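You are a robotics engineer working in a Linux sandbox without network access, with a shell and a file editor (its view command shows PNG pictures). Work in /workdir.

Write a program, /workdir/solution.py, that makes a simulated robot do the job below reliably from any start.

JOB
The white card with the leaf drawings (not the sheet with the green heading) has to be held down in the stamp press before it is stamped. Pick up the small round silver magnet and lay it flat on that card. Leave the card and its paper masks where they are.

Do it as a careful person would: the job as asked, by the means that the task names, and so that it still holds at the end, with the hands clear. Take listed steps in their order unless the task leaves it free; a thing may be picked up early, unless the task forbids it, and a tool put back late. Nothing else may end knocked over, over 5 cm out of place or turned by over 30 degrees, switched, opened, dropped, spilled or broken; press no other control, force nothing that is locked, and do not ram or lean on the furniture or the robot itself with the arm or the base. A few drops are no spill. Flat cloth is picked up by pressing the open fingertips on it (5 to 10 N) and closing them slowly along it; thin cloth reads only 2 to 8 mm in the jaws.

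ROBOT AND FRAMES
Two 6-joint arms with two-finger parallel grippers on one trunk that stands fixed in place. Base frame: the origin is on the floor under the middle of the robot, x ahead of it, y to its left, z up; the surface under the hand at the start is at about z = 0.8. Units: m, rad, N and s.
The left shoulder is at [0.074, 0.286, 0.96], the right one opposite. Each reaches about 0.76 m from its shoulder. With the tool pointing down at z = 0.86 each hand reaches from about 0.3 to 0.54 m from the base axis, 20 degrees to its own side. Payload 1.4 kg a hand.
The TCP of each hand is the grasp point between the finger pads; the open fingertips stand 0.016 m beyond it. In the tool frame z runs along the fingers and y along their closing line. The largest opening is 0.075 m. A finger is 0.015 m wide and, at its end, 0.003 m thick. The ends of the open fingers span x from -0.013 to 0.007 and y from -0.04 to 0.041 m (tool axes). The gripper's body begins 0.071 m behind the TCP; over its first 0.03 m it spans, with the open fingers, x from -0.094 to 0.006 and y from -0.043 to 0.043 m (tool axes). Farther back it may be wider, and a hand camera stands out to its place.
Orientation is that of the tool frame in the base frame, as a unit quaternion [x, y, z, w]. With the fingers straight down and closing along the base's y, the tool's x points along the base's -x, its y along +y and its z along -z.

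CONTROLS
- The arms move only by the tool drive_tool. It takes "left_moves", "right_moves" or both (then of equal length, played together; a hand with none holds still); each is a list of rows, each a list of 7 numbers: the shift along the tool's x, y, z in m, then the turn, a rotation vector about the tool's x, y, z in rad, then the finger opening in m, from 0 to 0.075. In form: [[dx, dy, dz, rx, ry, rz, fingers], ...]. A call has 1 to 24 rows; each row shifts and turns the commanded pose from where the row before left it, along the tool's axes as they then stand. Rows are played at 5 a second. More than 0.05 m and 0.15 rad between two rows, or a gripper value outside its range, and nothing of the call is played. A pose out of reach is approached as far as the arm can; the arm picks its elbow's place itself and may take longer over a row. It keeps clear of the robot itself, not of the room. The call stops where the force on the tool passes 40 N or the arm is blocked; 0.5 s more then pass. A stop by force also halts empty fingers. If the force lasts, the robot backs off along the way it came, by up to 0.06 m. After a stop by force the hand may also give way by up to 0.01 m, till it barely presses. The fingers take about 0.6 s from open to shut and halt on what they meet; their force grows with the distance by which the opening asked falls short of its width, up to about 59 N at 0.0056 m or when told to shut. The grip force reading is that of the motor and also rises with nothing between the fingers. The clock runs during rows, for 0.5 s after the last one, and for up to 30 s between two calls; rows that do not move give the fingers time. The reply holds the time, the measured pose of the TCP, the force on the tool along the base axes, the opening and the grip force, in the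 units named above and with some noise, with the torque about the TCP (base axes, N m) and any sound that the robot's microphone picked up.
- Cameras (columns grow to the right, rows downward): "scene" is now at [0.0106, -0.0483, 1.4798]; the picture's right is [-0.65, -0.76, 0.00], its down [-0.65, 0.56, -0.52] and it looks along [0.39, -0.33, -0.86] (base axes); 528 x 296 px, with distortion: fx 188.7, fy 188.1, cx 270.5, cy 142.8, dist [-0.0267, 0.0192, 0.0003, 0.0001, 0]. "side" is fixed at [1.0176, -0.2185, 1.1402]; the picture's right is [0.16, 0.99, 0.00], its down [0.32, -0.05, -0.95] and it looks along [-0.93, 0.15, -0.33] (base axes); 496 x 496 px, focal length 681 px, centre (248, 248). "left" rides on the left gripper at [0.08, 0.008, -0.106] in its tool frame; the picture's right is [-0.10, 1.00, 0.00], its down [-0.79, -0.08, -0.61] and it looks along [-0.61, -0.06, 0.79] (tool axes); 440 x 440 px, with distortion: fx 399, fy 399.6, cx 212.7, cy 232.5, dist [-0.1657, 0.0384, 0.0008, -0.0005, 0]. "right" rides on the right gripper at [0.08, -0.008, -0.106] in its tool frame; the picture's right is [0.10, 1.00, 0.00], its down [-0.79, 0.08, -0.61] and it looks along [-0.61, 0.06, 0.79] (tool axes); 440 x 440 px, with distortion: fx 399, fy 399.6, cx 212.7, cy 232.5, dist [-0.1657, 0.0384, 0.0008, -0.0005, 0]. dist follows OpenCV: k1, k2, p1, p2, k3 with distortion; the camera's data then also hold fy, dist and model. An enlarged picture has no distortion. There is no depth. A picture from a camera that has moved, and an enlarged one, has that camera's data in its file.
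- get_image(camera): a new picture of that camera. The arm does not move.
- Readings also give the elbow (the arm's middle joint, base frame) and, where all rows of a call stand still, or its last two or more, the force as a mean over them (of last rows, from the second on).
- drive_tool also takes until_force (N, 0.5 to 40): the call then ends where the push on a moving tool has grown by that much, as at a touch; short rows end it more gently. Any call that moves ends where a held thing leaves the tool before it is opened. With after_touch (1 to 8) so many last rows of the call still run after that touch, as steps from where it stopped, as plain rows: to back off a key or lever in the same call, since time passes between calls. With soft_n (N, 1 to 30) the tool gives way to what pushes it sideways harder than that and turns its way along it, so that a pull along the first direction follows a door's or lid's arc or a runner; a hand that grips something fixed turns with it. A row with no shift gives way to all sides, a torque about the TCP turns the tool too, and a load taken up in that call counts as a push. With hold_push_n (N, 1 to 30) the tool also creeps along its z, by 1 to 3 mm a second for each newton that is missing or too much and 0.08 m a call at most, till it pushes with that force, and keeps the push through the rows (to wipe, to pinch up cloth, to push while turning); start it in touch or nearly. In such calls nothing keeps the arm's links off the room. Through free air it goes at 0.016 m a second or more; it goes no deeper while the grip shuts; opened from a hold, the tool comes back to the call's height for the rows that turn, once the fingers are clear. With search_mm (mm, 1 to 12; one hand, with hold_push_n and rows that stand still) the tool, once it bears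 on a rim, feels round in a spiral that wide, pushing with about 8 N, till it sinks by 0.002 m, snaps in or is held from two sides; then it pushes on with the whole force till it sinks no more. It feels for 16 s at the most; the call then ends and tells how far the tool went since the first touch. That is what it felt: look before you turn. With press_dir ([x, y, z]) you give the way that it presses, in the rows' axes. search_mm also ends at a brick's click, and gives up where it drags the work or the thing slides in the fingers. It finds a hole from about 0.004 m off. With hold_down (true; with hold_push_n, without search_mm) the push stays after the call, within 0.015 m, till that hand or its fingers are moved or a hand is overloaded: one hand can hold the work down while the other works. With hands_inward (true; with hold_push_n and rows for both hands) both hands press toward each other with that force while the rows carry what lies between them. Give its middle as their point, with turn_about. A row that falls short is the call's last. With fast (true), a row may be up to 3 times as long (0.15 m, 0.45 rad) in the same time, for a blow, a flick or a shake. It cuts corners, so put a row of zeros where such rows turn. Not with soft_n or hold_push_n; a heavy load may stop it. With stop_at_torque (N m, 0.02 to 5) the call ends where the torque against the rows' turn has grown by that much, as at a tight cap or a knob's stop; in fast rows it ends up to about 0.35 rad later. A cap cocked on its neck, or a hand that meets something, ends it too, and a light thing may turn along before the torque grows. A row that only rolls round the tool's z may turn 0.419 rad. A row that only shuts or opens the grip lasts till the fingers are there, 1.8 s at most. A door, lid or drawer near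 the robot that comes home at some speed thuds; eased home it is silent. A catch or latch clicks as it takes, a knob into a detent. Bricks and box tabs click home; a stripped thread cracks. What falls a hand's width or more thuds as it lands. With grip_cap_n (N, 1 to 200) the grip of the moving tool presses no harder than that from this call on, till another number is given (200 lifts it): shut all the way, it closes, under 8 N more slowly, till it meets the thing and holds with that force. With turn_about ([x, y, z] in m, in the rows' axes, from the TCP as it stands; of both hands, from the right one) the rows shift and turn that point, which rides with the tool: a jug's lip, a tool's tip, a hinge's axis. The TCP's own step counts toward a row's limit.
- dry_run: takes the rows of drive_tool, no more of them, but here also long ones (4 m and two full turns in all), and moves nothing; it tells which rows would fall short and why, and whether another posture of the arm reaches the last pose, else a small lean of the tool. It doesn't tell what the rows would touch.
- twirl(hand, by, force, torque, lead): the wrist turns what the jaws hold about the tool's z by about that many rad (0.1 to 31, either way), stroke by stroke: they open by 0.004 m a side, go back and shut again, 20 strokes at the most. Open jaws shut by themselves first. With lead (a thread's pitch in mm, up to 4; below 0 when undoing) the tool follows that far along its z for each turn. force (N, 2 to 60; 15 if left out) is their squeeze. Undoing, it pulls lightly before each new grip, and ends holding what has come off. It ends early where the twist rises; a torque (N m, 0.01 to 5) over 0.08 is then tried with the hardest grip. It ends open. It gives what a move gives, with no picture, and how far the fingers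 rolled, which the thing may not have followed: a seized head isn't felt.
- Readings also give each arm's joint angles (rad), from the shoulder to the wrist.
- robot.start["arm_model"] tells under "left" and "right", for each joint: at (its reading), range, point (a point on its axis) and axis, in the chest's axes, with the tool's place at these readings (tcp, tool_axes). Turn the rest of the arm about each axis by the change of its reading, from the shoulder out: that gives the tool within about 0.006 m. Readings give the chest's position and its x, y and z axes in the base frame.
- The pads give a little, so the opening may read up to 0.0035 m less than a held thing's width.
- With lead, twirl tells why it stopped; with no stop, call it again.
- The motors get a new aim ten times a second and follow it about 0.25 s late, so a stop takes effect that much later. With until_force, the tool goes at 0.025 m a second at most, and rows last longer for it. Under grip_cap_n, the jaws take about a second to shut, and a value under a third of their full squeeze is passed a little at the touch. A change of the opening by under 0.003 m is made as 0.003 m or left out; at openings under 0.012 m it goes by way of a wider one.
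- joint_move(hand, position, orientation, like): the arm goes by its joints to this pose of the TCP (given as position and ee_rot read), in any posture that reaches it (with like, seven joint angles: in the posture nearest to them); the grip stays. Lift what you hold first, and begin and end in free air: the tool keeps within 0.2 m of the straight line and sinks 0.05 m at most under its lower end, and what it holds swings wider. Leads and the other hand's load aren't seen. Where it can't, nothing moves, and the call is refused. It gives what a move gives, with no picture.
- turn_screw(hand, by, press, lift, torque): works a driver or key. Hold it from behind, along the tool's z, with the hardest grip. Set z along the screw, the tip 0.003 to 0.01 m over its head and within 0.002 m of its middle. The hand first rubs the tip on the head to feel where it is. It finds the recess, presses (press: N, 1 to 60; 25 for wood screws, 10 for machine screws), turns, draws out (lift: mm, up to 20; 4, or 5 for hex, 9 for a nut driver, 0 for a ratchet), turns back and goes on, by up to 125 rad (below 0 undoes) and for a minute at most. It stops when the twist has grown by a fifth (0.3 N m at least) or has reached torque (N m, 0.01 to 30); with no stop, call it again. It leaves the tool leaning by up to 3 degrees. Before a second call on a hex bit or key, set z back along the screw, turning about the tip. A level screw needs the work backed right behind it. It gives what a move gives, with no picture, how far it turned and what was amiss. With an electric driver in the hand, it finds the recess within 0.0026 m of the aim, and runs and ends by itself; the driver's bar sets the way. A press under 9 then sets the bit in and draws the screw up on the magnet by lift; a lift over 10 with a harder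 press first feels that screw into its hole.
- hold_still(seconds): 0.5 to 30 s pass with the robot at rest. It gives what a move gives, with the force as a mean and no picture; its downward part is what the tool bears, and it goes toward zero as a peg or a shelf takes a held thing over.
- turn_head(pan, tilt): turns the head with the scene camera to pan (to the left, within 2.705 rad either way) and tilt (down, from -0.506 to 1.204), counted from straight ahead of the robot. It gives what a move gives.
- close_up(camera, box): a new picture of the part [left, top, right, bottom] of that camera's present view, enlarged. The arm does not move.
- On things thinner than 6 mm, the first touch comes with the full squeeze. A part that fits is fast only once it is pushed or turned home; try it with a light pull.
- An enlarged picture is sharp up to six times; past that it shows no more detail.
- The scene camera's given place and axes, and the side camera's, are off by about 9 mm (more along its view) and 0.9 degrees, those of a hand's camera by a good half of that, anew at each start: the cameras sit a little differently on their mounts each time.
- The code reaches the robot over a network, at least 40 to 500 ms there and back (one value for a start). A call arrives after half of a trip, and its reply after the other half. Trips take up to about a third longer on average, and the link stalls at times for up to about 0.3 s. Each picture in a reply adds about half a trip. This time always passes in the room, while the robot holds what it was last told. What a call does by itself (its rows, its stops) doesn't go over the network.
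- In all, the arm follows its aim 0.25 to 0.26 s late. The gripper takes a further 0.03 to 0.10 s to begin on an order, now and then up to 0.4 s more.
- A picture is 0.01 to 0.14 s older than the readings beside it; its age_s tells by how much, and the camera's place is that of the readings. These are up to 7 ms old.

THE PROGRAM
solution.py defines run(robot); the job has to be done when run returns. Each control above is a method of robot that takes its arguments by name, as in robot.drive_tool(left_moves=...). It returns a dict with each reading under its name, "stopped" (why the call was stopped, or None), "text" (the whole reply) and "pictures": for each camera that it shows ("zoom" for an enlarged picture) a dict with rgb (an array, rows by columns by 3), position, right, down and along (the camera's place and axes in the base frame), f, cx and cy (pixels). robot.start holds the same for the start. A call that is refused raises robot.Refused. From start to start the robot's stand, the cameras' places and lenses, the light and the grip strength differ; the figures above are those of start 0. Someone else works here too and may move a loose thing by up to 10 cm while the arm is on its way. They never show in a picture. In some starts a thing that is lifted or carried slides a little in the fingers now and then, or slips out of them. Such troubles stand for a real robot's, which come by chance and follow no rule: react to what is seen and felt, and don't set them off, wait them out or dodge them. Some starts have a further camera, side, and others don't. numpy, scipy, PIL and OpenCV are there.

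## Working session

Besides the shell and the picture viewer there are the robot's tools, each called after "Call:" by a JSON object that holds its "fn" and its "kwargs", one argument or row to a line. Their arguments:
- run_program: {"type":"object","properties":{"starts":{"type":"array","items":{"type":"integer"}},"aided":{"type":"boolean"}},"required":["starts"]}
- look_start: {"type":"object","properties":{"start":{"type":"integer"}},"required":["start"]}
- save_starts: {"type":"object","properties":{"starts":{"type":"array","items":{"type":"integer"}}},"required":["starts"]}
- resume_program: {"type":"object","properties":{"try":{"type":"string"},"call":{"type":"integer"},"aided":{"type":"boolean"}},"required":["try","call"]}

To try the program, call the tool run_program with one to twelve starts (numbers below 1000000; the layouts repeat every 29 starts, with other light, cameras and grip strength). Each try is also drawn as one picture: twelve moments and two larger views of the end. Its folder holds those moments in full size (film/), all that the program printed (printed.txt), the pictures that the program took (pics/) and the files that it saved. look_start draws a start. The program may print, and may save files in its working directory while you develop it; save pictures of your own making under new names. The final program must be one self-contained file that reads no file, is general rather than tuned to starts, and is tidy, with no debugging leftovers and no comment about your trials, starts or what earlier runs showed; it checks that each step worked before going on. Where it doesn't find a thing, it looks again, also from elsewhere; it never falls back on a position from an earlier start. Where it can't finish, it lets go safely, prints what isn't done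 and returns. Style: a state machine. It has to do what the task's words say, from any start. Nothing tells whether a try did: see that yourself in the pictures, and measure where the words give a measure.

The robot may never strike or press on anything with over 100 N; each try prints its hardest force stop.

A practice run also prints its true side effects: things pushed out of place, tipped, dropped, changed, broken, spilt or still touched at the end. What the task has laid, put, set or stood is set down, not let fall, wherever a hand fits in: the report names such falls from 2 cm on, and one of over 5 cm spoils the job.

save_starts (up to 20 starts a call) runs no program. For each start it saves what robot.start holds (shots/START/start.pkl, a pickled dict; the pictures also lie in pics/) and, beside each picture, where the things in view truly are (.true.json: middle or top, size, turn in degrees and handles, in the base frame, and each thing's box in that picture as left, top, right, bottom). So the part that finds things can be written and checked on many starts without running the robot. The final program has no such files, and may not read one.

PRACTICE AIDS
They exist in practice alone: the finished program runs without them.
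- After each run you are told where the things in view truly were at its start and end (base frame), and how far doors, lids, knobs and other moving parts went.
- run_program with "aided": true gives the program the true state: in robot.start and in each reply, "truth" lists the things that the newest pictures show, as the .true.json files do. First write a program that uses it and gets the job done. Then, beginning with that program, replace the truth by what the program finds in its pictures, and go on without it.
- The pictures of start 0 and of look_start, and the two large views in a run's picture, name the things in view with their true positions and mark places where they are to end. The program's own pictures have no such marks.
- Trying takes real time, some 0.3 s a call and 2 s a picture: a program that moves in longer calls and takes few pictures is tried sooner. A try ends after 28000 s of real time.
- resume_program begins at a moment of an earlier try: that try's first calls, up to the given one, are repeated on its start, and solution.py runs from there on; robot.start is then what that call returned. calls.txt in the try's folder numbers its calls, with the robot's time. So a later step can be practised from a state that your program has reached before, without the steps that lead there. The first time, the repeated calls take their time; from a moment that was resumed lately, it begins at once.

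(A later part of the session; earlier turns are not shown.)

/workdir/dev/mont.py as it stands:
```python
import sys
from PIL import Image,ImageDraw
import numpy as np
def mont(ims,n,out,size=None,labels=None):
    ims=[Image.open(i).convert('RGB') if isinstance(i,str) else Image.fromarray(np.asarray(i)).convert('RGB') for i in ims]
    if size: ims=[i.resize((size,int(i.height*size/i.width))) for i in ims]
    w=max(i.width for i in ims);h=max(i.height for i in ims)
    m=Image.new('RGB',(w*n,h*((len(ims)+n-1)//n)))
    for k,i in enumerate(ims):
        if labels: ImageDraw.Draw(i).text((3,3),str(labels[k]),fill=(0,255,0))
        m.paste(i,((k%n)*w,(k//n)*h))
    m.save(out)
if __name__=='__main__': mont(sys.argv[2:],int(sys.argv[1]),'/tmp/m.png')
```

```bash
cd /workdir && cat dev/build.sh && wc -l dev/*.py && cat dev/vis.py
```

```text
cd /workdir; cat dev/vis.py dev/hand.py dev/job.py > dev/sol.py; cat dev/sol.py "$@" > solution.py; python -m py_compile solution.py && wc -l solution.py
    64 dev/dbg.py
    47 dev/exp1.py
    62 dev/exp2.py
    47 dev/exp3.py
    17 dev/exp4.py
    28 dev/exp5.py
    53 dev/exp6.py
    29 dev/exp7.py
    33 dev/exp8.py
    22 dev/exp9.py
    15 dev/grips.py
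   173 dev/hand.py
   127 dev/hand_old.py
    12 dev/hts.py
   190 dev/job.py
    30 dev/kin.py
    18 dev/miss.py
    28 dev/mkset.py
    13 dev/mont.py
    14 dev/rec.py
     4 dev/sh.py
    14 dev/showlog.py
    18 dev/slip.py
   680 dev/sol.py
    13 dev/summ.py
    23 dev/t1.py
    13 dev/t10.py
    30 dev/t2.py
    37 dev/t3.py
    22 dev/t4.py
    19 dev/t5.py
    28 dev/t6.py
    13 dev/t7.py
    16 dev/t8.py
    11 dev/t9.py
     8 dev/tr.py
    17 dev/v1.py
    61 dev/v2.py
    45 dev/v3.py
    14 dev/v4.py
    33 dev/v5.py
    19 dev/v6.py
     9 dev/v7.py
   317 dev/vis.py
  2486 total
"""Pick up the round magnet and lay it flat on the leaf card in the stamp press.

The head camera finds card and magnet roughly. The hand camera then measures
everything against the hand's own fingertips, and heights are felt by touch.
Lengths are in metres, angles in radians and forces in newtons.
"""
from collections import Counter, namedtuple
from contextlib import suppress

import cv2
import numpy as np
from scipy import ndimage
from scipy.optimize import least_squares
from scipy.spatial.transform import Rotation

UP = np.array([0.0, 0.0, 1.0])

# The things.
TABLE_Z = 0.801
CARD_Z = TABLE_Z + 0.008
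CARD_SIZE = np.array([0.140, 0.108])
MAGNET_RADIUS = 0.0095
MAGNET_FACE_RADIUS = 0.0088
MAGNET_HEIGHT = 0.0024

# The hand. Its "tip" is the point midway between the fingertips' camera-side corners.
TIP_IN_TOOL = np.array([0.003, 0.0, 0.0155])
TIP_THICKNESS = 0.0034
WRIST_FROM_TIP = np.array([-0.047, 0.0, -0.256])
TILT_RANGE = np.radians([25.0, 42.0])
PARK_OPENING, PICK_OPENING, RELEASE_OPENING = 0.065, 0.034, 0.027
CLOSING_FORCE, HOLDING_FORCE = 12.0, 30.0
TOUCH_FORCE = 2.8
CARRY_HEIGHT = 0.027

# The search. Leans are rotation vectors; bearings run round a disc from its far side.
SIZE_SLACK = 0.2
LEANS = np.array([[0.0, 0.0, 0.0]] + [[0.22 * np.cos(way), 0.22 * np.sin(way), 0.0] for way in np.arange(8) * np.pi / 4])
BEARINGS = np.linspace(-np.pi, np.pi, 120, endpoint=False)
STANCES = [(0.0, 0.5), (0.3, 0.8), (-0.3, 0.25)]  # the head's pan and the spread of the parked arms
PATIENCE = 8

Disc = namedtuple("Disc", "centre radius lean")
Card = namedtuple("Card", "centre axes")


def unit(vector):
    return vector / np.linalg.norm(vector, axis=-1, keepdims=True)


def turn(rotation_vector):
    return Rotation.from_rotvec(rotation_vector).as_matrix()


def at_height(points, z):
    points = np.asarray(points, float)[..., :2]
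    return np.concatenate([points, np.full(points.shape[:-1] + (1,), z)], axis=-1)


def spokes_at(angles):
    return np.stack([np.cos(angles), np.sin(angles), np.zeros_like(angles)], axis=-1)


class View:
    """A picture together with the camera that took it."""

    def __init__(self, picture):
        self.rgb = np.ascontiguousarray(picture["rgb"], dtype=np.uint8)
        self.colours = self.rgb.astype(np.float32)
        self.position = np.array(picture["position"], float)
        axes = np.column_stack([picture["right"], picture["down"], picture["along"]])
        self.axes = Rotation.from_matrix(axes).as_matrix()
        self.focal = float(picture["f"])
        self.middle = np.array([picture["cx"], picture["cy"]], float)
        self.size = np.array(self.rgb.shape[1::-1])

    def pixels(self, points):
        local = (np.asarray(points) - self.position) @ self.axes
        return self.middle + self.focal * local[..., :2] / np.maximum(local[..., 2:], 1e-3)

    def local_rays(self, pixels):
        return unit(at_height((np.asarray(pixels) - self.middle) / self.focal, 1.0))

    def slide(self, point, z):
        """Where the line of sight through the point meets the height z."""
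        ray = point - self.position
        return self.position + ray * (z - self.position[2]) / ray[2]

    def sample(self, points):
        """Colours at a grid of points, and which of the points are in the picture."""
        pixels = self.pixels(points).astype(np.float32)
        seen = np.all((pixels >= 1) & (pixels <= self.size - 2), axis=-1)
        return cv2.remap(self.colours, pixels, None, cv2.INTER_LINEAR, borderMode=cv2.BORDER_REPLICATE), seen

    def plan(self, centre, reach, step, lean=(0.0, 0.0, 0.0)):
        """A square round the centre as seen from straight above it: points, colours, seen."""
        offsets = np.arange(-reach, reach, step)
        points = centre + np.stack(np.meshgrid(offsets, offsets), axis=-1) @ turn(lean).T[:2]
        return (points, *self.sample(points))


def find_tip(view, closing_line, gap):
    """The hand's tip in the camera's frame, from dark fingers on a bright ground."""
    grey = cv2.GaussianBlur(view.rgb.max(axis=2), (0, 0), 0.8)
    dark, bright = np.percentile(grey, [2, 60])
    labels = ndimage.label(grey < (dark + bright) / 2)[0]
    fingers = np.isin(labels, labels[-3]) & (labels > 0)
    if bright - dark < 40 or not fingers.any():
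        return None
    closing = view.axes.T @ closing_line
    pixels = np.stack(np.indices(grey.shape)[::-1], axis=-1)
    outward = pixels @ unit(np.array([closing[1], -closing[0]])) / view.focal
    labels, count = ndimage.label(ndimage.binary_opening(fingers & (outward > outward[fingers].max() - 0.04)))
    if count != 2:
        return None
    ends = [pixels[end & (outward > outward[end].max() - 0.004)].mean(axis=0) for end in (labels == 1, labels == 2)]
    first, second = view.local_rays(sorted(ends, key=lambda end: end[0]))
    span = closing * (gap + TIP_THICKNESS)
    ranges = np.linalg.lstsq(np.column_stack([-first, second]), span, rcond=None)[0]
    if np.linalg.norm(ranges[1] * second - ranges[0] * first - span) > 0.05 * gap:
        return None
    return (ranges[0] * first + ranges[1] * second) / 2


def find_lean(view):
    """The turn that sets the camera's axes level, from the square lines on the table."""
    segments = cv2.createLineSegmentDetector().detect(cv2.cvtColor(view.rgb, cv2.COLOR_RGB2GRAY))[0]
    if segments is None:
        return None
    ends = view.local_rays(segments.reshape(-1, 2, 2)) @ view.axes.T
    normals, middles = np.cross(ends[:, 0], ends[:, 1]), unit(ends.sum(axis=1))
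    lengths = np.linalg.norm(normals, axis=1) * view.focal
    keep = (lengths > 14) & (middles[:, 2] < -0.2)
    normals, middles, lengths = unit(normals[keep]), middles[keep], np.minimum(lengths[keep], 80)
    if len(lengths) < 30:
        return None

    def misfits(guess):
        lines = (turn([guess[0], guess[1], 0]).T @ turn(guess[2] * UP))[:, :2]
        return normals @ lines / np.sqrt(1.001 - (middles @ lines) ** 2)

    def nearer_misfit(guess):
        both = misfits(guess)
        return both[np.arange(len(both)), np.abs(both).argmin(axis=1)] * lengths

    def support(guess):
        return np.sum(lengths / (1 + (nearer_misfit(guess) / 0.5) ** 2))

    guesses = []
    for about_x in np.linspace(-0.15, 0.15, 11):
        for about_y in np.linspace(-0.15, 0.15, 11):
            level = normals @ turn([about_x, about_y, 0]).T
            heading = np.angle(np.sum(lengths * np.exp(4j * np.arctan2(level[:, 1], level[:, 0])))) / 4
            guesses += [[about_x, about_y, heading + extra] for extra in (-0.03, 0, 0.03)]
    best = least_squares(nearer_misfit, max(guesses, key=support), loss="cauchy", f_scale=0.3).x
    agreeing = (np.abs(misfits(best)) * lengths[:, None] < 0.6).sum(axis=0)
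    if agreeing.min() < 15 or agreeing.sum() < 0.4 * len(lengths) or np.hypot(*best[:2]) > 0.22:
        return None
    return turn([best[0], best[1], 0])


def edge_field(colours):
    """Edges as complex numbers of twice their direction, of size 0 (none) to 1 (clear)."""
    detail = cv2.GaussianBlur(colours, (0, 0), 0.8) - cv2.GaussianBlur(colours, (0, 0), 2.0)
    slope = cv2.Scharr(detail, -1, 1, 0) + 1j * cv2.Scharr(detail, -1, 0, 1)
    field = np.mean((slope / 32) ** 2, axis=2)
    return field / (np.abs(field) + 9.0)


def round_spots(view, centre, reach, lean):
    """The most ring-like places of about the magnet's size and the given lean, as rough discs."""
    step = 0.0007
    points, colours, seen = view.plan(centre, reach, step, lean)
    field = edge_field(colours) * ndimage.binary_erosion(seen, iterations=3)
    radii = MAGNET_FACE_RADIUS * np.linspace(1 - SIZE_SLACK, 1 + SIZE_SLACK, 5)
    span = np.arange(-22, 23)
    grid = span[None, :] + 1j * span[:, None]
    answers = []
    for radius in radii:
        ring = np.exp(-0.5 * (np.abs(grid) - radius / step) ** 2)
        kernel = ring / ring.sum() * np.exp(2j * np.angle(grid))
        answers.append(cv2.filter2D(field.real, -1, kernel.real) + cv2.filter2D(field.imag, -1, kernel.imag))
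    best, which = np.max(answers, axis=0), np.argmax(answers, axis=0)
    peaks = np.argwhere((best == ndimage.maximum_filter(best, 11)) & (best > 0.15))
    peaks = sorted(map(tuple, peaks), key=lambda peak: -best[peak])[:60]
    return [Disc(points[peak], radii[which[peak]], lean) for peak in peaks]


def fan(view, disc, offsets):
    """A grid of points at these offsets from a disc's rim, a row for each of BEARINGS, and the rows' ways."""
    away = disc.centre - view.position
    spokes = (spokes_at(np.arctan2(away[1], away[0]) + BEARINGS) @ turn(disc.lean).T)[:, None]
    return disc.centre + spokes * (disc.radius + offsets)[:, None], spokes


def contrast(view, points, directions):
    """How the colour changes across each point of a grid, over about a pixel."""
    half_step = directions * max(0.0003, 0.6 * np.linalg.norm(points[0, 0] - view.position) / view.focal)
    (ahead, seen), (behind, _) = view.sample(points + half_step), view.sample(points - half_step)
    return cv2.GaussianBlur(ahead - behind, (0, 0), 1.0) * seen[..., None]


def fit_disc(view, disc, band):
    """Fit a disc to the sharpest edge near its rim; on the near side, to where the dark wall begins."""
    points, spokes = fan(view, disc, np.arange(-band, band, 0.0001))
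    change = contrast(view, points, spokes)
    foot_of_wall = (change.sum(axis=2) > 0) & (np.abs(BEARINGS) > 1.1)[:, None]
    sharpest = np.argmax(np.linalg.norm(change, axis=2) * np.where(foot_of_wall, 0.3, 1.0), axis=1)
    rays = points[np.arange(len(points)), sharpest] - view.position

    def misfits(guess):
        middle, normal = at_height(guess, disc.centre[2]) - view.position, np.array([guess[4], -guess[3], 1.0])
        rim = rays * (middle @ normal / (rays @ normal))[:, None]
        return np.append(np.linalg.norm(rim - middle, axis=1) - guess[2], 0.002 * guess[3:])

    fit = least_squares(misfits, [*disc.centre[:2], disc.radius, *disc.lean[:2]], loss="cauchy", f_scale=0.0003,
                        x_scale=[0.001, 0.001, 0.001, 0.1, 0.1], max_nfev=30).x
    return Disc(at_height(fit, disc.centre[2]), fit[2], at_height(fit[3:], 0.0))


def looks_solid(view, disc):
    """Whether a disc has a colour of its own and a dark near wall, as printed shapes have not."""
    offsets = np.linspace(-0.006, 0.006, 37)
    colours = view.sample(fan(view, disc, offsets)[0])[0]
    face, ground = colours[:, offsets < -0.0015], np.median(colours[:, offsets > 0.0035], axis=(0, 1))
    wall = colours.mean(axis=2)[np.abs(BEARINGS) > 2.1][:, np.abs(offsets) < 0.003] + 1.0
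    return np.median(np.linalg.norm(face - ground, axis=2)) > 20 and np.median(wall.min(1) / wall.max(1)) < 0.56


def likeness(view, disc):
    """How like the magnet a disc is: the share of its rim that shows, less a part for its error in size."""
    size_error = abs(disc.radius / MAGNET_FACE_RADIUS - 1)
    if size_error > SIZE_SLACK or np.linalg.norm(disc.lean) > 0.5 or not looks_solid(view, disc):
        return 0.0
    points, spokes = fan(view, disc, np.linspace(-0.0007, 0.0007, 11))
    across, along = (np.sum(contrast(view, points, way) ** 2, axis=2).mean(axis=1)
                     for way in (spokes, np.cross(turn(disc.lean) @ UP, spokes)))
    return np.mean(across > 6 * along + 25) - 0.5 * size_error


def find_magnet(view, centre, reach, leans=LEANS):
    """The middle of the magnet's top if it is seen near a point, its distance told by its size."""
    best, best_likeness = None, 0.6
    roughs = (rough for lean in leans for rough in round_spots(view, centre, reach, lean) if looks_solid(view, rough))
    for rough in roughs:
        disc = fit_disc(view, fit_disc(view, rough, 0.002), 0.0015)
        disc_likeness = likeness(view, disc)
        if disc_likeness > best_likeness:
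            best = view.position + (disc.centre - view.position) * MAGNET_FACE_RADIUS / disc.radius
            best_likeness = disc_likeness
        if best_likeness > 0.75:
            break
    return best


def whiteness(colours):
    return cv2.GaussianBlur(colours.min(axis=2), (0, 0), 0.8)


def has_rulers(view, card):
    """Whether the press's yellow rulers lie beyond both ends of the card."""
    along, across = np.meshgrid(np.arange(0.070, 0.102, 0.002), np.linspace(-0.04, 0.04, 15))
    for sign in (-1, 1):
        colours = view.sample(card.centre + np.stack([sign * along, across], axis=-1) @ card.axes)[0]
        red, green, blue = np.moveaxis(colours, 2, 0)
        if np.mean((red > 70) & (green > 0.5 * red) & (blue < 0.62 * green), axis=0).max() < 0.6:
            return False
    return True


def find_card(view, centre, reach):
    """The white rectangle of the card's size that lies in the press."""
    step = 0.001
    points, colours, seen = view.plan(at_height(centre, CARD_Z), reach, step)
    white = whiteness(colours) * seen
    found = []
    for level in np.linspace(0.35, 0.85, 6) * np.percentile(white, 99.5):
        patch = cv2.morphologyEx(np.uint8(white > level), cv2.MORPH_OPEN, np.ones((3, 3), np.uint8))
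        for outline in cv2.findContours(patch, cv2.RETR_LIST, cv2.CHAIN_APPROX_SIMPLE)[0]:
            area = cv2.contourArea(outline) * step ** 2
            if not 0.65 < area / CARD_SIZE.prod() < 1.3:
                continue
            corners = points[0, 0] + at_height(cv2.boxPoints(cv2.minAreaRect(outline)) * step, 0.0)
            sides = np.array(sorted(np.diff(corners[:3], axis=0), key=np.linalg.norm, reverse=True))
            size = np.linalg.norm(sides, axis=1)
            misfit, card = np.abs(size / CARD_SIZE - 1).max(), Card(corners.mean(axis=0), unit(sides))
            if misfit < 0.12 and area > 0.75 * size.prod() and has_rulers(view, card):
                found.append((misfit - area / size.prod(), card))
    return min(found, key=lambda pair: pair[0])[1] if found else None


def inside_by(card, points):
    """How far points lie within the card's edges."""
    return np.min(CARD_SIZE / 2 - np.abs((points - card.centre) @ card.axes.T), axis=-1)


def edge_facing(card, point):
    """The line square to the card's nearest edge if the point is by the press's raised frame, else None."""
    insets = CARD_SIZE / 2 - np.abs((point - card.centre) @ card.axes.T)
    return card.axes[insets.argmin()] if insets.min() > -0.042 else None


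def find_spot(view, card, wish):
    """The place on the card, clear of masks and edges, that has most room and lies near the wish."""
    step = 0.001
    points, colours, seen = view.plan(card.centre, 0.13, step)
    white, expected = whiteness(colours), (inside_by(card, points) > 0) & seen
    if not expected.any():
        return None
    paper = seen & (white > 0.5 * np.percentile(white[expected], 85))
    ink = white < 0.93 * cv2.morphologyEx(white, cv2.MORPH_CLOSE, np.ones((7, 7), np.uint8))
    labels = ndimage.label(ndimage.binary_opening(paper & ~ink, iterations=2))[0]
    bare = labels == np.bincount(labels[expected], minlength=2)[1:].argmax() + 1
    room = ndimage.distance_transform_edt(bare) * step
    merit = np.minimum(room, 0.020) - 0.08 * np.linalg.norm(points - wish, axis=-1)
    best = np.unravel_index(merit.argmax(), merit.shape)
    return points[best] if room[best] > MAGNET_RADIUS + 0.003 else None
```

```bash
cd /workdir && cat dev/hand.py dev/job.py
```

```text
class Camera:
    """One of the robot's cameras."""

    def __init__(self, robot, name):
        self.robot, self.name, self.whole = robot, name, View(robot.start["pictures"][name])

    def close_up(self, direction, spread):
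        """A picture round a direction in the camera's frame; spread is the tangent of half its width."""
        size, focal = self.whole.size, self.whole.focal
        half = size * min(spread * focal / size[0], 0.5)
        low = np.clip(self.whole.middle + focal * direction[:2] / direction[2] - half, 0, size - 2 * half)
        box = [int(edge) for edge in (*low, *(low + 2 * half))]
        return View(self.robot.close_up(camera=self.name, box=box)["pictures"]["zoom"])


class Halted(Exception):
    """A move was stopped before its end."""


def tool_axes(heading, tilt):
    """Fingers down and tilted toward a heading, with their closing line level."""
    angles = [np.arctan2(heading[1], heading[0]), -tilt]
    return Rotation.from_euler("ZY", angles).as_matrix() @ np.diag([-1.0, 1.0, -1.0])


class Hand:
    """One arm with its gripper and camera. Places are those of its tip, as the joints read it."""

    def __init__(self, robot, side):
        self.robot, self.side, self.camera = robot, side, Camera(robot, side)
        joints = np.array(robot.start["arm_model"][side]["point"]) + robot.start["chest position"]
        self.shoulder = at_height(joints[0], joints[1, 2])
        self.shoulder_offset = np.linalg.norm(joints[1] - self.shoulder)
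        self.arm_length = np.linalg.norm(np.diff(joints[1:5], axis=0), axis=1).sum()
        self.lean, self.tip_in_camera, self.setbacks = np.eye(3), None, 0
        self.read(robot.start)
        self.aim, self.aim_axes, self.opening = self.tip, self.axes, PARK_OPENING

    def read(self, reply):
        self.axes = Rotation.from_quat(reply[f"{self.side}_ee_rot"]).as_matrix()
        self.tip = np.array(reply[f"{self.side}_position"]) + self.axes @ TIP_IN_TOOL
        self.gap = reply[f"{self.side}_finger_gap"]
        self.support = reply.get(f"{self.side}_mean force", reply[f"{self.side}_wrist_force"])[2]

    def holds(self):
        return self.opening == 0 and MAGNET_RADIUS < self.gap < 2.3 * MAGNET_RADIUS

    def outward(self, point):
        return unit(at_height(point - self.shoulder, 0.0))

    def pivot(self, point):
        """Where the shoulder's level axis lies when the arm points at the point."""
        return self.shoulder + self.shoulder_offset * self.outward(point)

    def heading(self, point, facing):
        """Where the fingers tilt to at a point: straight away from the shoulder, or along the line given."""
        outward = self.outward(point)
        return outward if facing is None else facing * np.copysign(1.0, facing @ outward)

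    def tilt_for(self, point, facing=None):
        """The least tilt of the tool that reaches the point with a bent elbow; infinite if none does."""
        for tilt in np.arange(*TILT_RANGE, 0.01):
            wrist = point + tool_axes(self.heading(point, facing), tilt) @ WRIST_FROM_TIP
            if np.linalg.norm(wrist - self.pivot(point)) < 0.91 * self.arm_length:
                return tilt
        return np.inf

    def axes_for(self, point, tilt, facing=None):
        """Tool axes for work at a point, rolled so that the closing line is truly level."""
        heading = self.heading(point, facing)
        axes = tool_axes(heading, tilt)
        return turn(-heading * (self.lean @ axes)[2, 1]) @ axes

    def landing(self, z):
        """Where the tip meets the height z when the shoulder alone lowers the arm."""
        way = np.cross(np.cross(UP, self.outward(self.tip)), self.tip - self.pivot(self.tip))
        return self.tip + way * (z - self.tip[2]) / way[2]

    def play(self, rows, **options):
        """Play rows and let the arm settle; raises Halted if it is stopped or stays far behind."""
        rows = rows + [[0.0] * 6 + [self.opening]] * 2
        for first in range(0, len(rows), 24):
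            reply = self.robot.drive_tool(**{f"{self.side}_moves": rows[first:first + 24]}, **options)
            self.read(reply)
            if reply["stopped"]:
                break
        if reply["stopped"] or np.linalg.norm(self.tip - self.aim) > 0.05:
            self.aim, self.aim_axes = self.tip, self.axes
            raise Halted

    def move(self, tip, axes, step):
        """Send the tip along a straight line, by so long a step a row."""
        shift, swing = tip - self.aim, Rotation.from_matrix(self.aim_axes.T @ axes).as_rotvec()
        count = int(max(np.linalg.norm(shift) / step, np.linalg.norm(swing) / 0.1)) + 1
        rows = []
        for index in range(count):
            now = self.aim_axes @ turn(swing * index / count)
            stride = now.T @ shift / count + TIP_IN_TOOL - turn(swing / count) @ TIP_IN_TOOL
            rows.append([*stride.tolist(), *(swing / count).tolist(), self.opening])
        self.aim, self.aim_axes = tip, axes
        self.play(rows)

    def set_jaws(self, opening):
        way = np.linspace(np.clip(self.gap, 0.0, PARK_OPENING), opening, 4)[1:]
        self.opening = opening
        self.play([[0.0] * 6 + [float(gap)] for gap in way], grip_cap_n=CLOSING_FORCE)

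    def swing(self, pivot, axis, way, distance, step=0.005):
        """Shift the tip along a way by one joint alone, so that the others stay as they stick."""
        rotation = turn(axis * distance / (np.cross(axis, self.aim - pivot) @ way))
        self.move(pivot + rotation @ (self.aim - pivot), rotation @ self.aim_axes, step)

    def nod(self, rise, step=0.005):
        self.swing(self.pivot(self.aim), np.cross(UP, self.outward(self.aim)), UP, rise, step)

    def rise_to(self, z):
        for _ in range(8):
            if self.tip[2] < z - 0.002:
                self.nod(z - min(self.aim[2], self.tip[2]))

    def line_up(self, target):
        """Work off the joints' lag till lowering the arm would land the tip on the target."""
        outward = self.outward(target)
        sideways = np.cross(UP, outward)
        for _ in range(6):
            miss = target - self.landing(target[2])
            if self.tip[2] < target[2] + 0.004:
                return
            if abs(miss @ sideways) > 0.002:
                self.swing(self.shoulder, UP, sideways, 0.8 * miss @ sideways)
            elif abs(miss @ outward) > 0.0012:
                self.swing(self.aim + self.aim_axes @ WRIST_FROM_TIP, sideways, outward, 0.8 * miss @ outward)
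            else:
                return

    def touch_down(self, target):
        """Sink toward the target in short steps till something bears the hand; tells how high over it that is."""
        heights = [self.tip[2]]
        while self.aim[2] > max(target[2] - 0.035, self.tip[2] - 0.025):
            if self.support < TOUCH_FORCE:
                self.line_up(target)
            self.nod(-0.003, step=0.002)
            heights.append(self.tip[2])
            stalled = len(heights) > 2 and heights[-3] - heights[-1] < 0.0015
            if stalled and self.support > TOUCH_FORCE:
                break
        return self.tip[2] - target[2]

    def park(self, ground, spread):
        """Rise off the ground and stand aside, out of the head camera's way; with the magnet, stay low."""
        self.rise_to(ground + CARRY_HEIGHT)
        self.opening, z = (0.0, ground + CARRY_HEIGHT) if self.holds() else (PARK_OPENING, TABLE_Z + 0.09)
        outward = spokes_at(spread * np.sign(self.shoulder[1]))
        self.move(at_height(self.shoulder + 0.25 * outward, z), tool_axes(outward, 0.0), 0.04)

    def calibrate(self):
        """See where the fingertips are from the camera."""
        view = self.camera.close_up(np.array([0.0, -0.15, 1.0]), 0.36)
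        self.tip_in_camera = find_tip(view, self.axes[:, 1], self.gap)
        return self.tip_in_camera is not None

    def look(self, wide):
        """A picture round the fingertips, its camera set level and placed from the tip."""
        spread = 0.5 if wide else 0.22
        view = self.camera.close_up(self.tip_in_camera / self.tip_in_camera[2] - [0, 0.3 * spread, 0], spread)
        lean = find_lean(view) if wide else None
        if lean is not None:
            self.lean = lean
        view.axes = self.lean @ view.axes
        view.position = self.tip - view.axes @ self.tip_in_camera
        return view


class Job:
    """The state machine: each state is a method that returns the next one, or None at the end."""

    def __init__(self, robot):
        self.robot, self.head = robot, Camera(robot, "scene")
        self.hands = [Hand(robot, "left"), Hand(robot, "right")]
        self.hand = self.hands[0]
        self.card = self.card_view = self.spot = self.magnet = self.facing = self.tilt = None
        self.ground = TABLE_Z
        self.stance = 0
        self.troubles = Counter()
        self.report = None

    def retry(self, state, trouble):
        """Go back to a state. A trouble that persists calls for a fresh start, and at last for giving up."""
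        self.troubles[trouble] += 1
        if self.troubles[trouble] > PATIENCE:
            self.report = f"Not done: the magnet was not seen to lie on the leaf card; {trouble}."
            return self.give_up
        if self.troubles[trouble] % 3 == 0:
            self.hand.setbacks += 1
            return self.clear_view
        return state

    def look_again(self, trouble):
        """Start afresh with head and hands in another stance."""
        self.stance = (self.stance + 1) % len(STANCES)
        return self.retry(self.clear_view, trouble)

    def sight_magnet(self, view, reach):
        """Take the magnet's place from a hand's picture; False if it isn't there."""
        magnet = find_magnet(view, self.magnet, reach)
        if magnet is not None:
            self.magnet = magnet
        return magnet is not None

    def clear_view(self):
        """Take the hands out of the way and turn the head to the table."""
        pan, spread = STANCES[self.stance]
        for hand in self.hands:
            hand.park(self.ground, spread)
        self.robot.turn_head(pan=pan, tilt=0.95)
        return self.seek_card

    def seek_card(self):
        """Find the card in the press, and a bare spot on it."""
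        view = self.head.close_up(UP, 0.64)
        card = find_card(view, view.slide(view.position + view.axes[:, 2], CARD_Z), 0.45)
        if card is None:
            return self.look_again("the card was not found")
        self.card_view = view = self.head.close_up((card.centre - view.position) @ view.axes, 0.22)
        self.card = find_card(view, card.centre, 0.13) or card
        self.spot = find_spot(view, self.card, self.card.centre)
        if self.spot is None:
            return self.look_again("no bare spot was found on the card")
        return self.carry if self.hand.holds() else self.seek_magnet

    def seek_magnet(self):
        """Search the card and then the table within reach, tile by tile."""
        tiles = [np.array([x, y, TABLE_Z]) for x in (0.38, 0.58) for y in (-0.28, 0.0, 0.28)]
        tiles.sort(key=lambda tile: np.linalg.norm(tile - self.card.centre))
        view = self.card_view
        magnet = find_magnet(view, self.card.centre, 0.1, LEANS[:1])
        while magnet is None and tiles:
            tile = tiles.pop(0)
            view = self.head.close_up((tile - view.position) @ view.axes, 0.22)
            magnet = find_magnet(view, tile, 0.19, LEANS[:1])
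        if magnet is None:
            return self.look_again("the magnet was not found")
        if inside_by(self.card, view.slide(magnet, CARD_Z + MAGNET_HEIGHT)) > MAGNET_FACE_RADIUS:
            self.report = "Done: the magnet lies flat on the leaf card."
            return None
        self.magnet = view.slide(magnet, TABLE_Z + MAGNET_HEIGHT)
        return self.choose_hand

    def choose_hand(self):
        """Of the hands that reach magnet and card, take the one with fewer setbacks, else the nearer one."""
        def rank(hand):
            distance = max(np.linalg.norm(point - hand.shoulder) for point in (self.magnet, self.spot))
            return self.tilt_needed(hand) == np.inf, hand.setbacks, distance

        self.facing = edge_facing(self.card, self.magnet)
        self.hand = min(self.hands, key=rank)
        self.tilt = min(self.tilt_needed(self.hand), TILT_RANGE[1])
        if self.hand.tip_in_camera is None and not self.hand.calibrate():
            return self.look_again("the fingertips were not seen")
        return self.approach

    def tilt_needed(self, hand):
        """One tilt for picking up and setting down, so that the magnet stays level."""
        return max(hand.tilt_for(self.magnet, self.facing), hand.tilt_for(self.spot))

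    def approach(self):
        """Hover by the magnet and find it with the hand's camera."""
        hand = self.hand
        hand.rise_to(self.ground + CARRY_HEIGHT)
        hand.opening = PICK_OPENING
        over = at_height(self.magnet - 0.02 * hand.heading(self.magnet, self.facing), self.ground + 0.05)
        hand.move(over, hand.axes_for(over, self.tilt, self.facing), 0.03)
        if not self.sight_magnet(hand.look(wide=True), 0.13):
            hand.setbacks += 1
            return self.retry(self.clear_view, "the hand's camera did not find the magnet")
        self.tilt = self.tilt_needed(hand)
        if self.tilt == np.inf:
            hand.setbacks += 1
            return self.retry(self.clear_view, "the magnet or the card is out of reach")
        if np.linalg.norm((self.magnet - over)[:2]) > 0.055:
            return self.retry(self.approach, "the magnet kept moving")
        return self.descend

    def descend(self):
        """Come close over the magnet and measure its place again."""
        hand = self.hand
        hand.move(self.magnet + 0.008 * UP, hand.axes_for(self.magnet, self.tilt, self.facing), 0.005)
        if not self.sight_magnet(hand.look(wide=False), 0.03):
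            return self.retry(self.approach, "the magnet was lost from sight")
        return self.straddle

    def straddle(self):
        """Stand the open fingertips on either side of the magnet."""
        hand = self.hand
        heading = hand.heading(self.magnet, self.facing)
        hand.rise_to(self.magnet[2] + 0.010)
        too_high = hand.touch_down(self.magnet + 0.001 * heading - MAGNET_HEIGHT * UP)
        view = hand.look(wide=False)
        if abs(too_high) > 0.006 or not self.sight_magnet(view, 0.025):
            return self.retry(self.approach, "the fingertips did not get down to the magnet")
        if self.facing is None:
            self.magnet = view.slide(self.magnet, hand.tip[2] + MAGNET_HEIGHT)
        miss = at_height(self.magnet - hand.tip, 0.0)
        if not -0.003 < miss @ heading < 0.0022 or np.linalg.norm(miss) > 0.0045:
            return self.retry(self.straddle, "the fingertips kept missing the magnet")
        self.ground = hand.tip[2]
        return self.grasp

    def grasp(self):
        """Close gently, tighten the grip and lift."""
        hand = self.hand
        hand.set_jaws(0.0)
        if hand.holds():
            hand.play([], grip_cap_n=HOLDING_FORCE)
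            hand.rise_to(self.ground + CARRY_HEIGHT)
        return self.carry if hand.holds() else self.retry(self.approach, "the grip did not hold")

    def carry(self):
        """Bring the magnet over the card, level and low."""
        hand = self.hand
        hand.move(at_height(self.spot, hand.aim[2]), hand.axes_for(self.spot, self.tilt), 0.01)
        return self.set_down if hand.holds() else self.retry(self.clear_view, "the magnet kept slipping out")

    def set_down(self):
        """Find the bare spot with the hand's camera and lower the magnet till the card bears it."""
        hand = self.hand
        z = self.ground + CARD_Z - TABLE_Z
        card = Card(at_height(self.card.centre, z), self.card.axes)
        spot = find_spot(hand.look(wide=True), card, at_height(self.spot, z))
        if spot is None:
            return self.retry(self.clear_view, "the hand's camera found no bare spot on the card")
        hand.move(spot + 0.012 * UP, hand.axes_for(spot, self.tilt), 0.005)
        hand.touch_down(spot)
        return self.release if hand.holds() else self.retry(self.clear_view, "the magnet kept slipping out")

    def release(self):
        """Let go; the head camera then checks the result with the hands clear."""
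        self.hand.set_jaws(RELEASE_OPENING)
        return self.retry(self.clear_view, "it did not stay where it was laid")

    def give_up(self):
        """Set down what is held and stand aside."""
        hand = self.hand
        with suppress(Halted, self.robot.Refused):
            if hand.holds():
                hand.touch_down(hand.landing(self.ground))
                hand.set_jaws(RELEASE_OPENING)
        with suppress(Halted, self.robot.Refused):
            hand.park(self.ground, STANCES[0][1])
        return None


def run(robot):
    job = Job(robot)
    state = job.clear_view
    while state is not None:
        try:
            state = state()
        except (Halted, robot.Refused):
            state = job.retry(job.clear_view, "the arm's moves kept being cut short")
    print(job.report)
```

```bash
cd /workdir && cat dev/dbg.py dev/exp9.py dev/v5.py dev/mkset.py dev/summ.py dev/miss.py dev/hts.py dev/sh.py; ls; ls runs 2>/dev/null | tail
```

```text
# ---- development wrapper ----
import pickle,time,traceback
np.set_printoptions(precision=4,suppress=True,linewidth=160)
CALL_LIMIT=500
OUT=open('out.txt','w')
def pr(*a): print(*a,file=OUT,flush=True)
class Rec:
    def __init__(s,robot):
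        s.n=0;s._r=robot;s.start=robot.start;s.Refused=robot.Refused;s.log=[('start',{},robot.start)]
    def __getattr__(s,n):
        f=getattr(s._r,n)
        def g(**k):
            s.n+=1
            if s.n>CALL_LIMIT: raise SystemExit('call limit')
            r=f(**k);s.log.append((n,k,r))
            if r.get('stopped') or 'sound' in r['text'] or 'heard' in r['text']: pr('   !!',len(s.log)-1,r.get('stopped'),[l for l in r['text'].split('\n') if 'sound' in l or 'heard' in l])
            if n in('close_up','get_image'):
                tr=[t for t in r.get('truth',[]) if t['name']=='round magnet']
                pr('   pic',len(s.log)-1,k['camera'],(tr[0]['centre'],tr[0]['tilt']) if tr else '')
            return r
        return g
    def save(s):
        pickle.dump(s.log,open('log.pkl','wb'))
def mm(v): return None if v is None else (np.asarray(v)*1000).round(1).tolist()
def _wrap_state(name):
    f=getattr(Job,name)
    def g(self,*a,**k):
        h=self.hand
        pr('STATE',name,'call',len(self.robot.log),h.side,'tip',mm(h.tip),'aimz',mm(h.aim[2]),'gap',mm(h.gap),'tilt',None if self.tilt is None else round(np.degrees(self.tilt)))
        try: return f(self,*a,**k)
        except Exception as e:
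            pr('   EXC',repr(e));raise
    setattr(Job,name,g)
for _n,_f in list(vars(Job).items()):
    if callable(_f) and not _n.startswith('_') and _f.__code__.co_argcount==1: _wrap_state(_n)
def _wrap(name,show,cls=None):
    f=getattr(cls,name) if cls else globals()[name]
    def g(*a,**k):
        r=f(*a,**k);s=show(r,*a,**k)
        if s is not None: pr('   ',name,s)
        return r
    if cls: setattr(cls,name,g)
    else: globals()[name]=g
_wrap('likeness',lambda r,v,d:'%.2f r %.2f lean %s at %s'%(r,d.radius*1000,np.degrees(d.lean[:2]).round(0),mm(d.centre)) if r>.5 else None)
_wrap('retry',lambda r,j,s,t:'RETRY '+t,Job)
_wrap('edge_facing',lambda r,*a:str(r))
_wrap('inside_by',lambda r,*a:None if np.ndim(r) else str(mm(r)))
_wrap('touch_down',lambda r,h,t:'%s gap %s'%(mm(r),mm(h.gap)),Hand)
_wrap('find_magnet',lambda r,*a,**k:str(mm(r)))
_wrap('find_spot',lambda r,*a,**k:str(mm(r)))
_wrap('find_tip',lambda r,*a,**k:str(mm(r)))
_wrap('find_card',lambda r,*a,**k:str(r and mm(r.centre)))
_wrap('find_lean',lambda r,*a,**k:str(None if r is None else np.degrees(Rotation.from_matrix(r).as_rotvec()).round(2)))
_wrap('swing',lambda r,h,pivot,axis,way,d,*a,**k:'%s %.1f -> %s lag %.1f f %.1f'%('z' if way[2]>.5 else 'side' if axis[2]>.5 else 'out',d*1000,mm(h.tip),(h.tip[2]-h.aim[2])*1000,h.support),Hand)
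_wrap('look',lambda r,h,*a,**k:'tip %s'%mm(h.tip),Hand)
_wrap('set_jaws',lambda r,h,*a,**k:'gap %s tip %s'%(mm(h.gap),mm(h.tip)),Hand)
_run=run
def run(robot):
    robot=Rec(robot)
    try: _run(robot)
    except Exception: pr(traceback.format_exc());raise
    finally: robot.save()
CALL_LIMIT=700
PLANS={0:[(40,54),(35,68),(50,78),(30,60),(45,88),(60,57)],1:[(45,58),(40,69),(30,86),(50,77),(30,50),(80,62)],2:[(55,105),(78,50),(64,48),(70,80),(0,-52),(99,60)]}
_carry=Job.carry;_left=None
def carry(job):
    global _left
    robot,hand=job.robot,job.hand
    def T(n):
        for e in robot.log[::-1]:
            t=[t for t in e[2]['truth'] if t['name']==n]
            if t: return np.array(t[0]['centre']),t[0]['tilt']
    if _left is None: _left=list(PLANS[{-.065:0,-.165:1,-.015:2}[round(T('leaf card')[0][1],3)]])
    if not _left: return _carry(job)
    off=_left.pop(0);want=T('leaf card')[0]+at_height(off,0)/1000
    for k in range(2):
        p=hand.aim+at_height(want-T('round magnet')[0],0)
        hand.move(p,hand.axes_for(p,job.tilt),.01)
    hand.set_jaws(.04);m,tl=T('round magnet')
    pr('NOTE dropped',off,mm(m-T('leaf card')[0]),tl,'card',mm(T('leaf card')[0])[:2])
    job.troubles.clear()
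    for h in job.hands: h.setbacks=0
    return job.clear_view
Job.carry=carry
import sys,pickle,time,json;sys.path.insert(0,'/workdir/dev')
from vis import *
import vis,importlib.util
sp=importlib.util.spec_from_file_location('old','/workdir/dev/old1/vis.py');old=importlib.util.module_from_spec(sp);sp.loader.exec_module(old)
from multiprocessing import Pool
from PIL import Image
cv2.setNumThreads(1)
S=pickle.load(open('dev/set.pkl','rb'))
def job(k):
    o=S[k];v=View(o['pic'])
    if o['cam']=='scene':
        if v.focal<700: return []
        c=v.slide(v.position+v.axes@v.local_rays(v.size/2),TABLE_Z+MAGNET_HEIGHT);reach=.19;kind='head';leans=LEANS[:1]
    else:
        if o['gap']<.02 or o['run']<'008': return []
        kind='wide' if o['wide'] else o['state'];leans=LEANS
        z=o['tip'][2]-{'approach':.047,'inspect':.026,'descend':.008,'straddle':-.0024}.get(o['state'],0)
        c=at_height(o['tip'],z);reach=.12 if o['wide'] else .03
    d=old.find_discs(old.View(o['pic']),c,reach,.22 if kind!='head' else .15)
    ref=v.position+(d[0].centre-v.position)*.00885/d[0].radius if d and d[0].score>.6 else None
    t=time.time();m=find_magnet(v,c,reach,leans);t=time.time()-t
    return [(kind,k,ref,m,c[2],t,None if ref is None or m is None else np.linalg.norm(v.slide(m,c[2])-v.slide(ref,c[2])))]
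if __name__=='__main__':
    R=sum(Pool(2).map(job,range(len(S)),8),[])
    for kind in sorted({r[0] for r in R}):
        r=[x for x in R if x[0]==kind];b=[x for x in r if x[6] is not None]
        print(kind,len(r),'both',len(b),'only old',[x[1] for x in r if x[3] is None and x[2] is not None],'only new',[x[1] for x in r if x[2] is None and x[3] is not None],'neither',[x[1] for x in r if x[2] is None and x[3] is None] if kind!='head' else '','differ',[(x[1],round(x[6]*1000,1)) for x in b if x[6]>.002],'t %.2f %.2f'%(np.mean([x[5] for x in r]),max(x[5] for x in r)))
        if kind=='straddle':
            dz=[(round((x[3][2]-x[4])*1000,1),x[1]) for x in b if S[x[1]]['run'][:3]!='010'];print(sorted(dz))
        if kind in('wide','descend'): print(np.sort([round((x[3][2]-x[2][2])*1000,1) for x in b]))
    for n in (62,78,1905,1984):
        p=json.load(open('keep24/%03d_zoom.json'%n));p['rgb']=np.array(Image.open('keep24/%03d_zoom.png'%n).convert('RGB'))
        print(n,find_magnet(View(p),np.array([.47,-.01,.803]),.12))
import sys,glob,re,pickle,json,os
sys.path.insert(0,'/workdir/dev')
import numpy as np
from PIL import Image
from sol import *
from showlog import load
out=[]
for d in sorted(glob.glob('/workdir/runs/0*')):
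    run=d.split('/')[-1]
    if int(run[:3])<7 or not os.path.exists(d+'/log.pkl') or not os.path.exists(d+'/out.txt'): continue
    log=load(run);tips={};lean={'left':np.eye(3),'right':np.eye(3)};state=None
    for l in open(d+'/out.txt'):
        w=l.split()
        if not w: continue
        if w[0]=='STATE': state=w[1]
        elif w[0]=='pic':
            i,cam=int(w[1]),w[2];rest=l.split(cam)[1].strip();truth=eval(rest) if rest else None
            if i>=len(log): break
            if cam=='scene': out.append(dict(run=run,i=i,cam=cam,state=state,pic=log[i][2]['pictures']['zoom'],truth=truth))
        elif w[0]=='find_tip' and w[1]!='None': tips[cam]=np.array(eval(l.split('find_tip')[1]))/1000
        elif w[0]=='find_lean' and w[1]!='None': lean[cam]=turn(np.radians([float(x) for x in l.split('[')[1].split(']')[0].split()]))
        elif w[0]=='look':
            tip=np.array(eval(l.split('tip')[1]))/1000
            p=dict(log[i][2]['pictures']['zoom']);v=View(p);ax=lean[cam]@v.axes
            p.update(right=ax[:,0],down=ax[:,1],along=ax[:,2],position=tip-ax@tips[cam])
            gap=[e[2][cam+'_finger_gap'] for e in log[:i] if cam+'_finger_gap' in e[2]][-1]
            out.append(dict(run=run,i=i,cam=cam,state=state,pic=p,truth=truth,tip=tip,gap=gap,wide=v.focal<700))
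pickle.dump(out,open('/workdir/dev/set.pkl','wb'));print(len(out),sum(o['cam']!='scene' for o in out))
import sys,glob,re
for d in sorted(glob.glob(f'/workdir/runs/{sys.argv[1]}_*'),key=lambda s:int(s.split('start')[1])):
    t=open(d+'/out.txt').read();o=[]
    for l in t.split('\n'):
        w=l.split()
        if not w: continue
        if w[0]=='STATE' and w[1] not in('seek_card','seek_magnet','choose_hand'): o.append(w[1][:5]+(':'+w[4][0] if w[1]=='approach' else ''))
        elif 'RETRY' in l and 'did not stay' not in l: o.append('<'+l.split('RETRY ')[1][-22:]+'>')
        elif w[0]=='!!': o.append('!!'+' '.join(w[2:])[:50])
        elif w[0]=='touch_down': o.append('td%s/%s'%(w[1],w[3]))
        elif w[0]=='inside_by' and float(w[1])>-55: o.append('in'+w[1])
        elif w[0]=='NOTE': o.append('\n    '+l.strip())
    print(d.split('/')[-1],' '.join(o[1:]),'|',re.findall(r'pic \d+ \w+ (\(.*)',t)[-1:])
import sys,glob,re
import numpy as np
for run in sys.argv[1:]:
  for d in sorted(glob.glob(f'/workdir/runs/{run}_*'),key=lambda s:int(s.split('start')[1])):
    st=None;o=[];prev=None;cur=None
    for l in open(d+'/out.txt'):
        w=l.split()
        if not w: continue
        if w[0]=='STATE': before,st,side=st,w[1],w[4]
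        if w[0]=='look': tip=np.array(eval(l.split('tip')[1]))
        if w[0]=='likeness': lk=w[1]
        if w[0]=='find_magnet' and w[1]!='None':
            prev,cur=cur,np.array(eval(l.split('find_magnet')[1]))
            if st=='straddle':
                out=cur[:2]-[74,286 if side=='left' else -286];out/=np.linalg.norm(out);sd=np.array([-out[1],out[0]])
                dz=cur[2]-tip[2]-2.4
                o.append('[%s ctl %.1f size %.1f slid %.1f side %.1f lk %s]'%(before[:3],(prev-tip)[:2]@out,(cur-tip)[:2]@out,(cur-tip)[:2]@out+dz*1.5,(cur-tip)[:2]@sd,lk))
    print(d.split('/')[-1],*o)
import sys,glob,re
for pat in sys.argv[1:]:
  for d in sorted(glob.glob(f'/workdir/runs/{pat}_*')):
    o=[];st=None
    for l in open(d+'/out.txt'):
        m=re.match(r'STATE (\w+) .*tip \[.*, (.*)\] aimz (\S+)',l)
        if m:
            st=m[1]
            if st=='grasp': g=float(m[2])
            if st in('carry','set_down','release'): o.append('%s %.0f/%.0f'%(st[:3],float(m[2])-g,float(m[3])-g))
        if st=='set_down' and ' pic ' in l: o.append(l.split(None,3)[3].strip())
    print(d[-11:],*o)
import sys,pickle;sys.path.insert(0,'/workdir/dev')
from mont import mont
S=pickle.load(open('dev/set.pkl','rb'));ks=eval(sys.argv[1])
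mont([S[k]['pic']['rgb'] for k in ks],int(sys.argv[2]),'/tmp/m.png',size=int(sys.argv[3]),labels=ks)
__pycache__
dev
keep24
pics
runs
shots
solution.py
start0
summ.py
013_start30
013_start34
013_start35
014_start22
014_start24
014_start29
014_start31
015_start22
015_start29
015_start30
```

```bash
cd /workdir && python dev/sh.py "[965,970,980,990,1065,1068,1071,1100]" 4 330 && cat dev/v6.py dev/v7.py
```

```text
from v5 import *
from mont import mont
np.set_printoptions(precision=4,suppress=True)
ims=[];lab=[]
for k in (607,1,72,111,291,312,348,124,336,249):
    r=job(k)[0];v=View(S[k]['pic']);im=v.rgb.copy()
    print(k,S[k]['truth'],r[2],r[3])
    for p,c in((r[2],(255,0,0)),(r[3],(0,255,0))):
        if p is not None: cv2.circle(im,tuple(v.pixels(p).astype(int).tolist()),22 if c[0] else 25,c,1)
    ims.append(im);lab.append(k)
p=json.load(open('keep24/062_zoom.json'));p['rgb']=np.array(Image.open('keep24/062_zoom.png').convert('RGB'));v=View(p)
c=v.slide(v.position+v.axes@v.local_rays(np.array([237,154])),.812);print(c,v.position)
im=cv2.resize(v.rgb,None,fx=5,fy=5,interpolation=cv2.INTER_CUBIC)
for lean in LEANS:
    for rough in round_spots(v,c,.02,lean)[:1]:
        d=fit_disc(v,fit_disc(v,rough,.002),.0015);print(lean,d,likeness(v,d))
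        for q in v.pixels(fan(v,d,np.zeros(1))[0][:,0]): cv2.circle(im,tuple((q*5+2).astype(int).tolist()),0,(0,255,0))
ims.append(im[620:920,1035:1335]);lab.append(62)
mont(ims,4,'/tmp/m.png',size=370,labels=lab)
from v5 import *
np.set_printoptions(precision=4,suppress=True)
for k in (241,242,252):
    r=job(k)[0];v=View(S[k]['pic']);c=v.slide(r[2],.8034);print(k,v.pixels(c),v.size,r[3])
    cc=v.slide(v.position+v.axes@v.local_rays(v.size/2),TABLE_Z+MAGNET_HEIGHT)
    for i,rough in enumerate(round_spots(v,cc,.19,LEANS[0])):
        if np.linalg.norm(rough.centre-c)<.01:
            d=fit_disc(v,fit_disc(v,rough,.002),.0015);print(i,rough.centre,round(rough.radius,4),d,likeness(v,d))
    d=fit_disc(v,fit_disc(v,Disc(c,.0088,LEANS[0]),.002),.0015);print(d,likeness(v,d))
```

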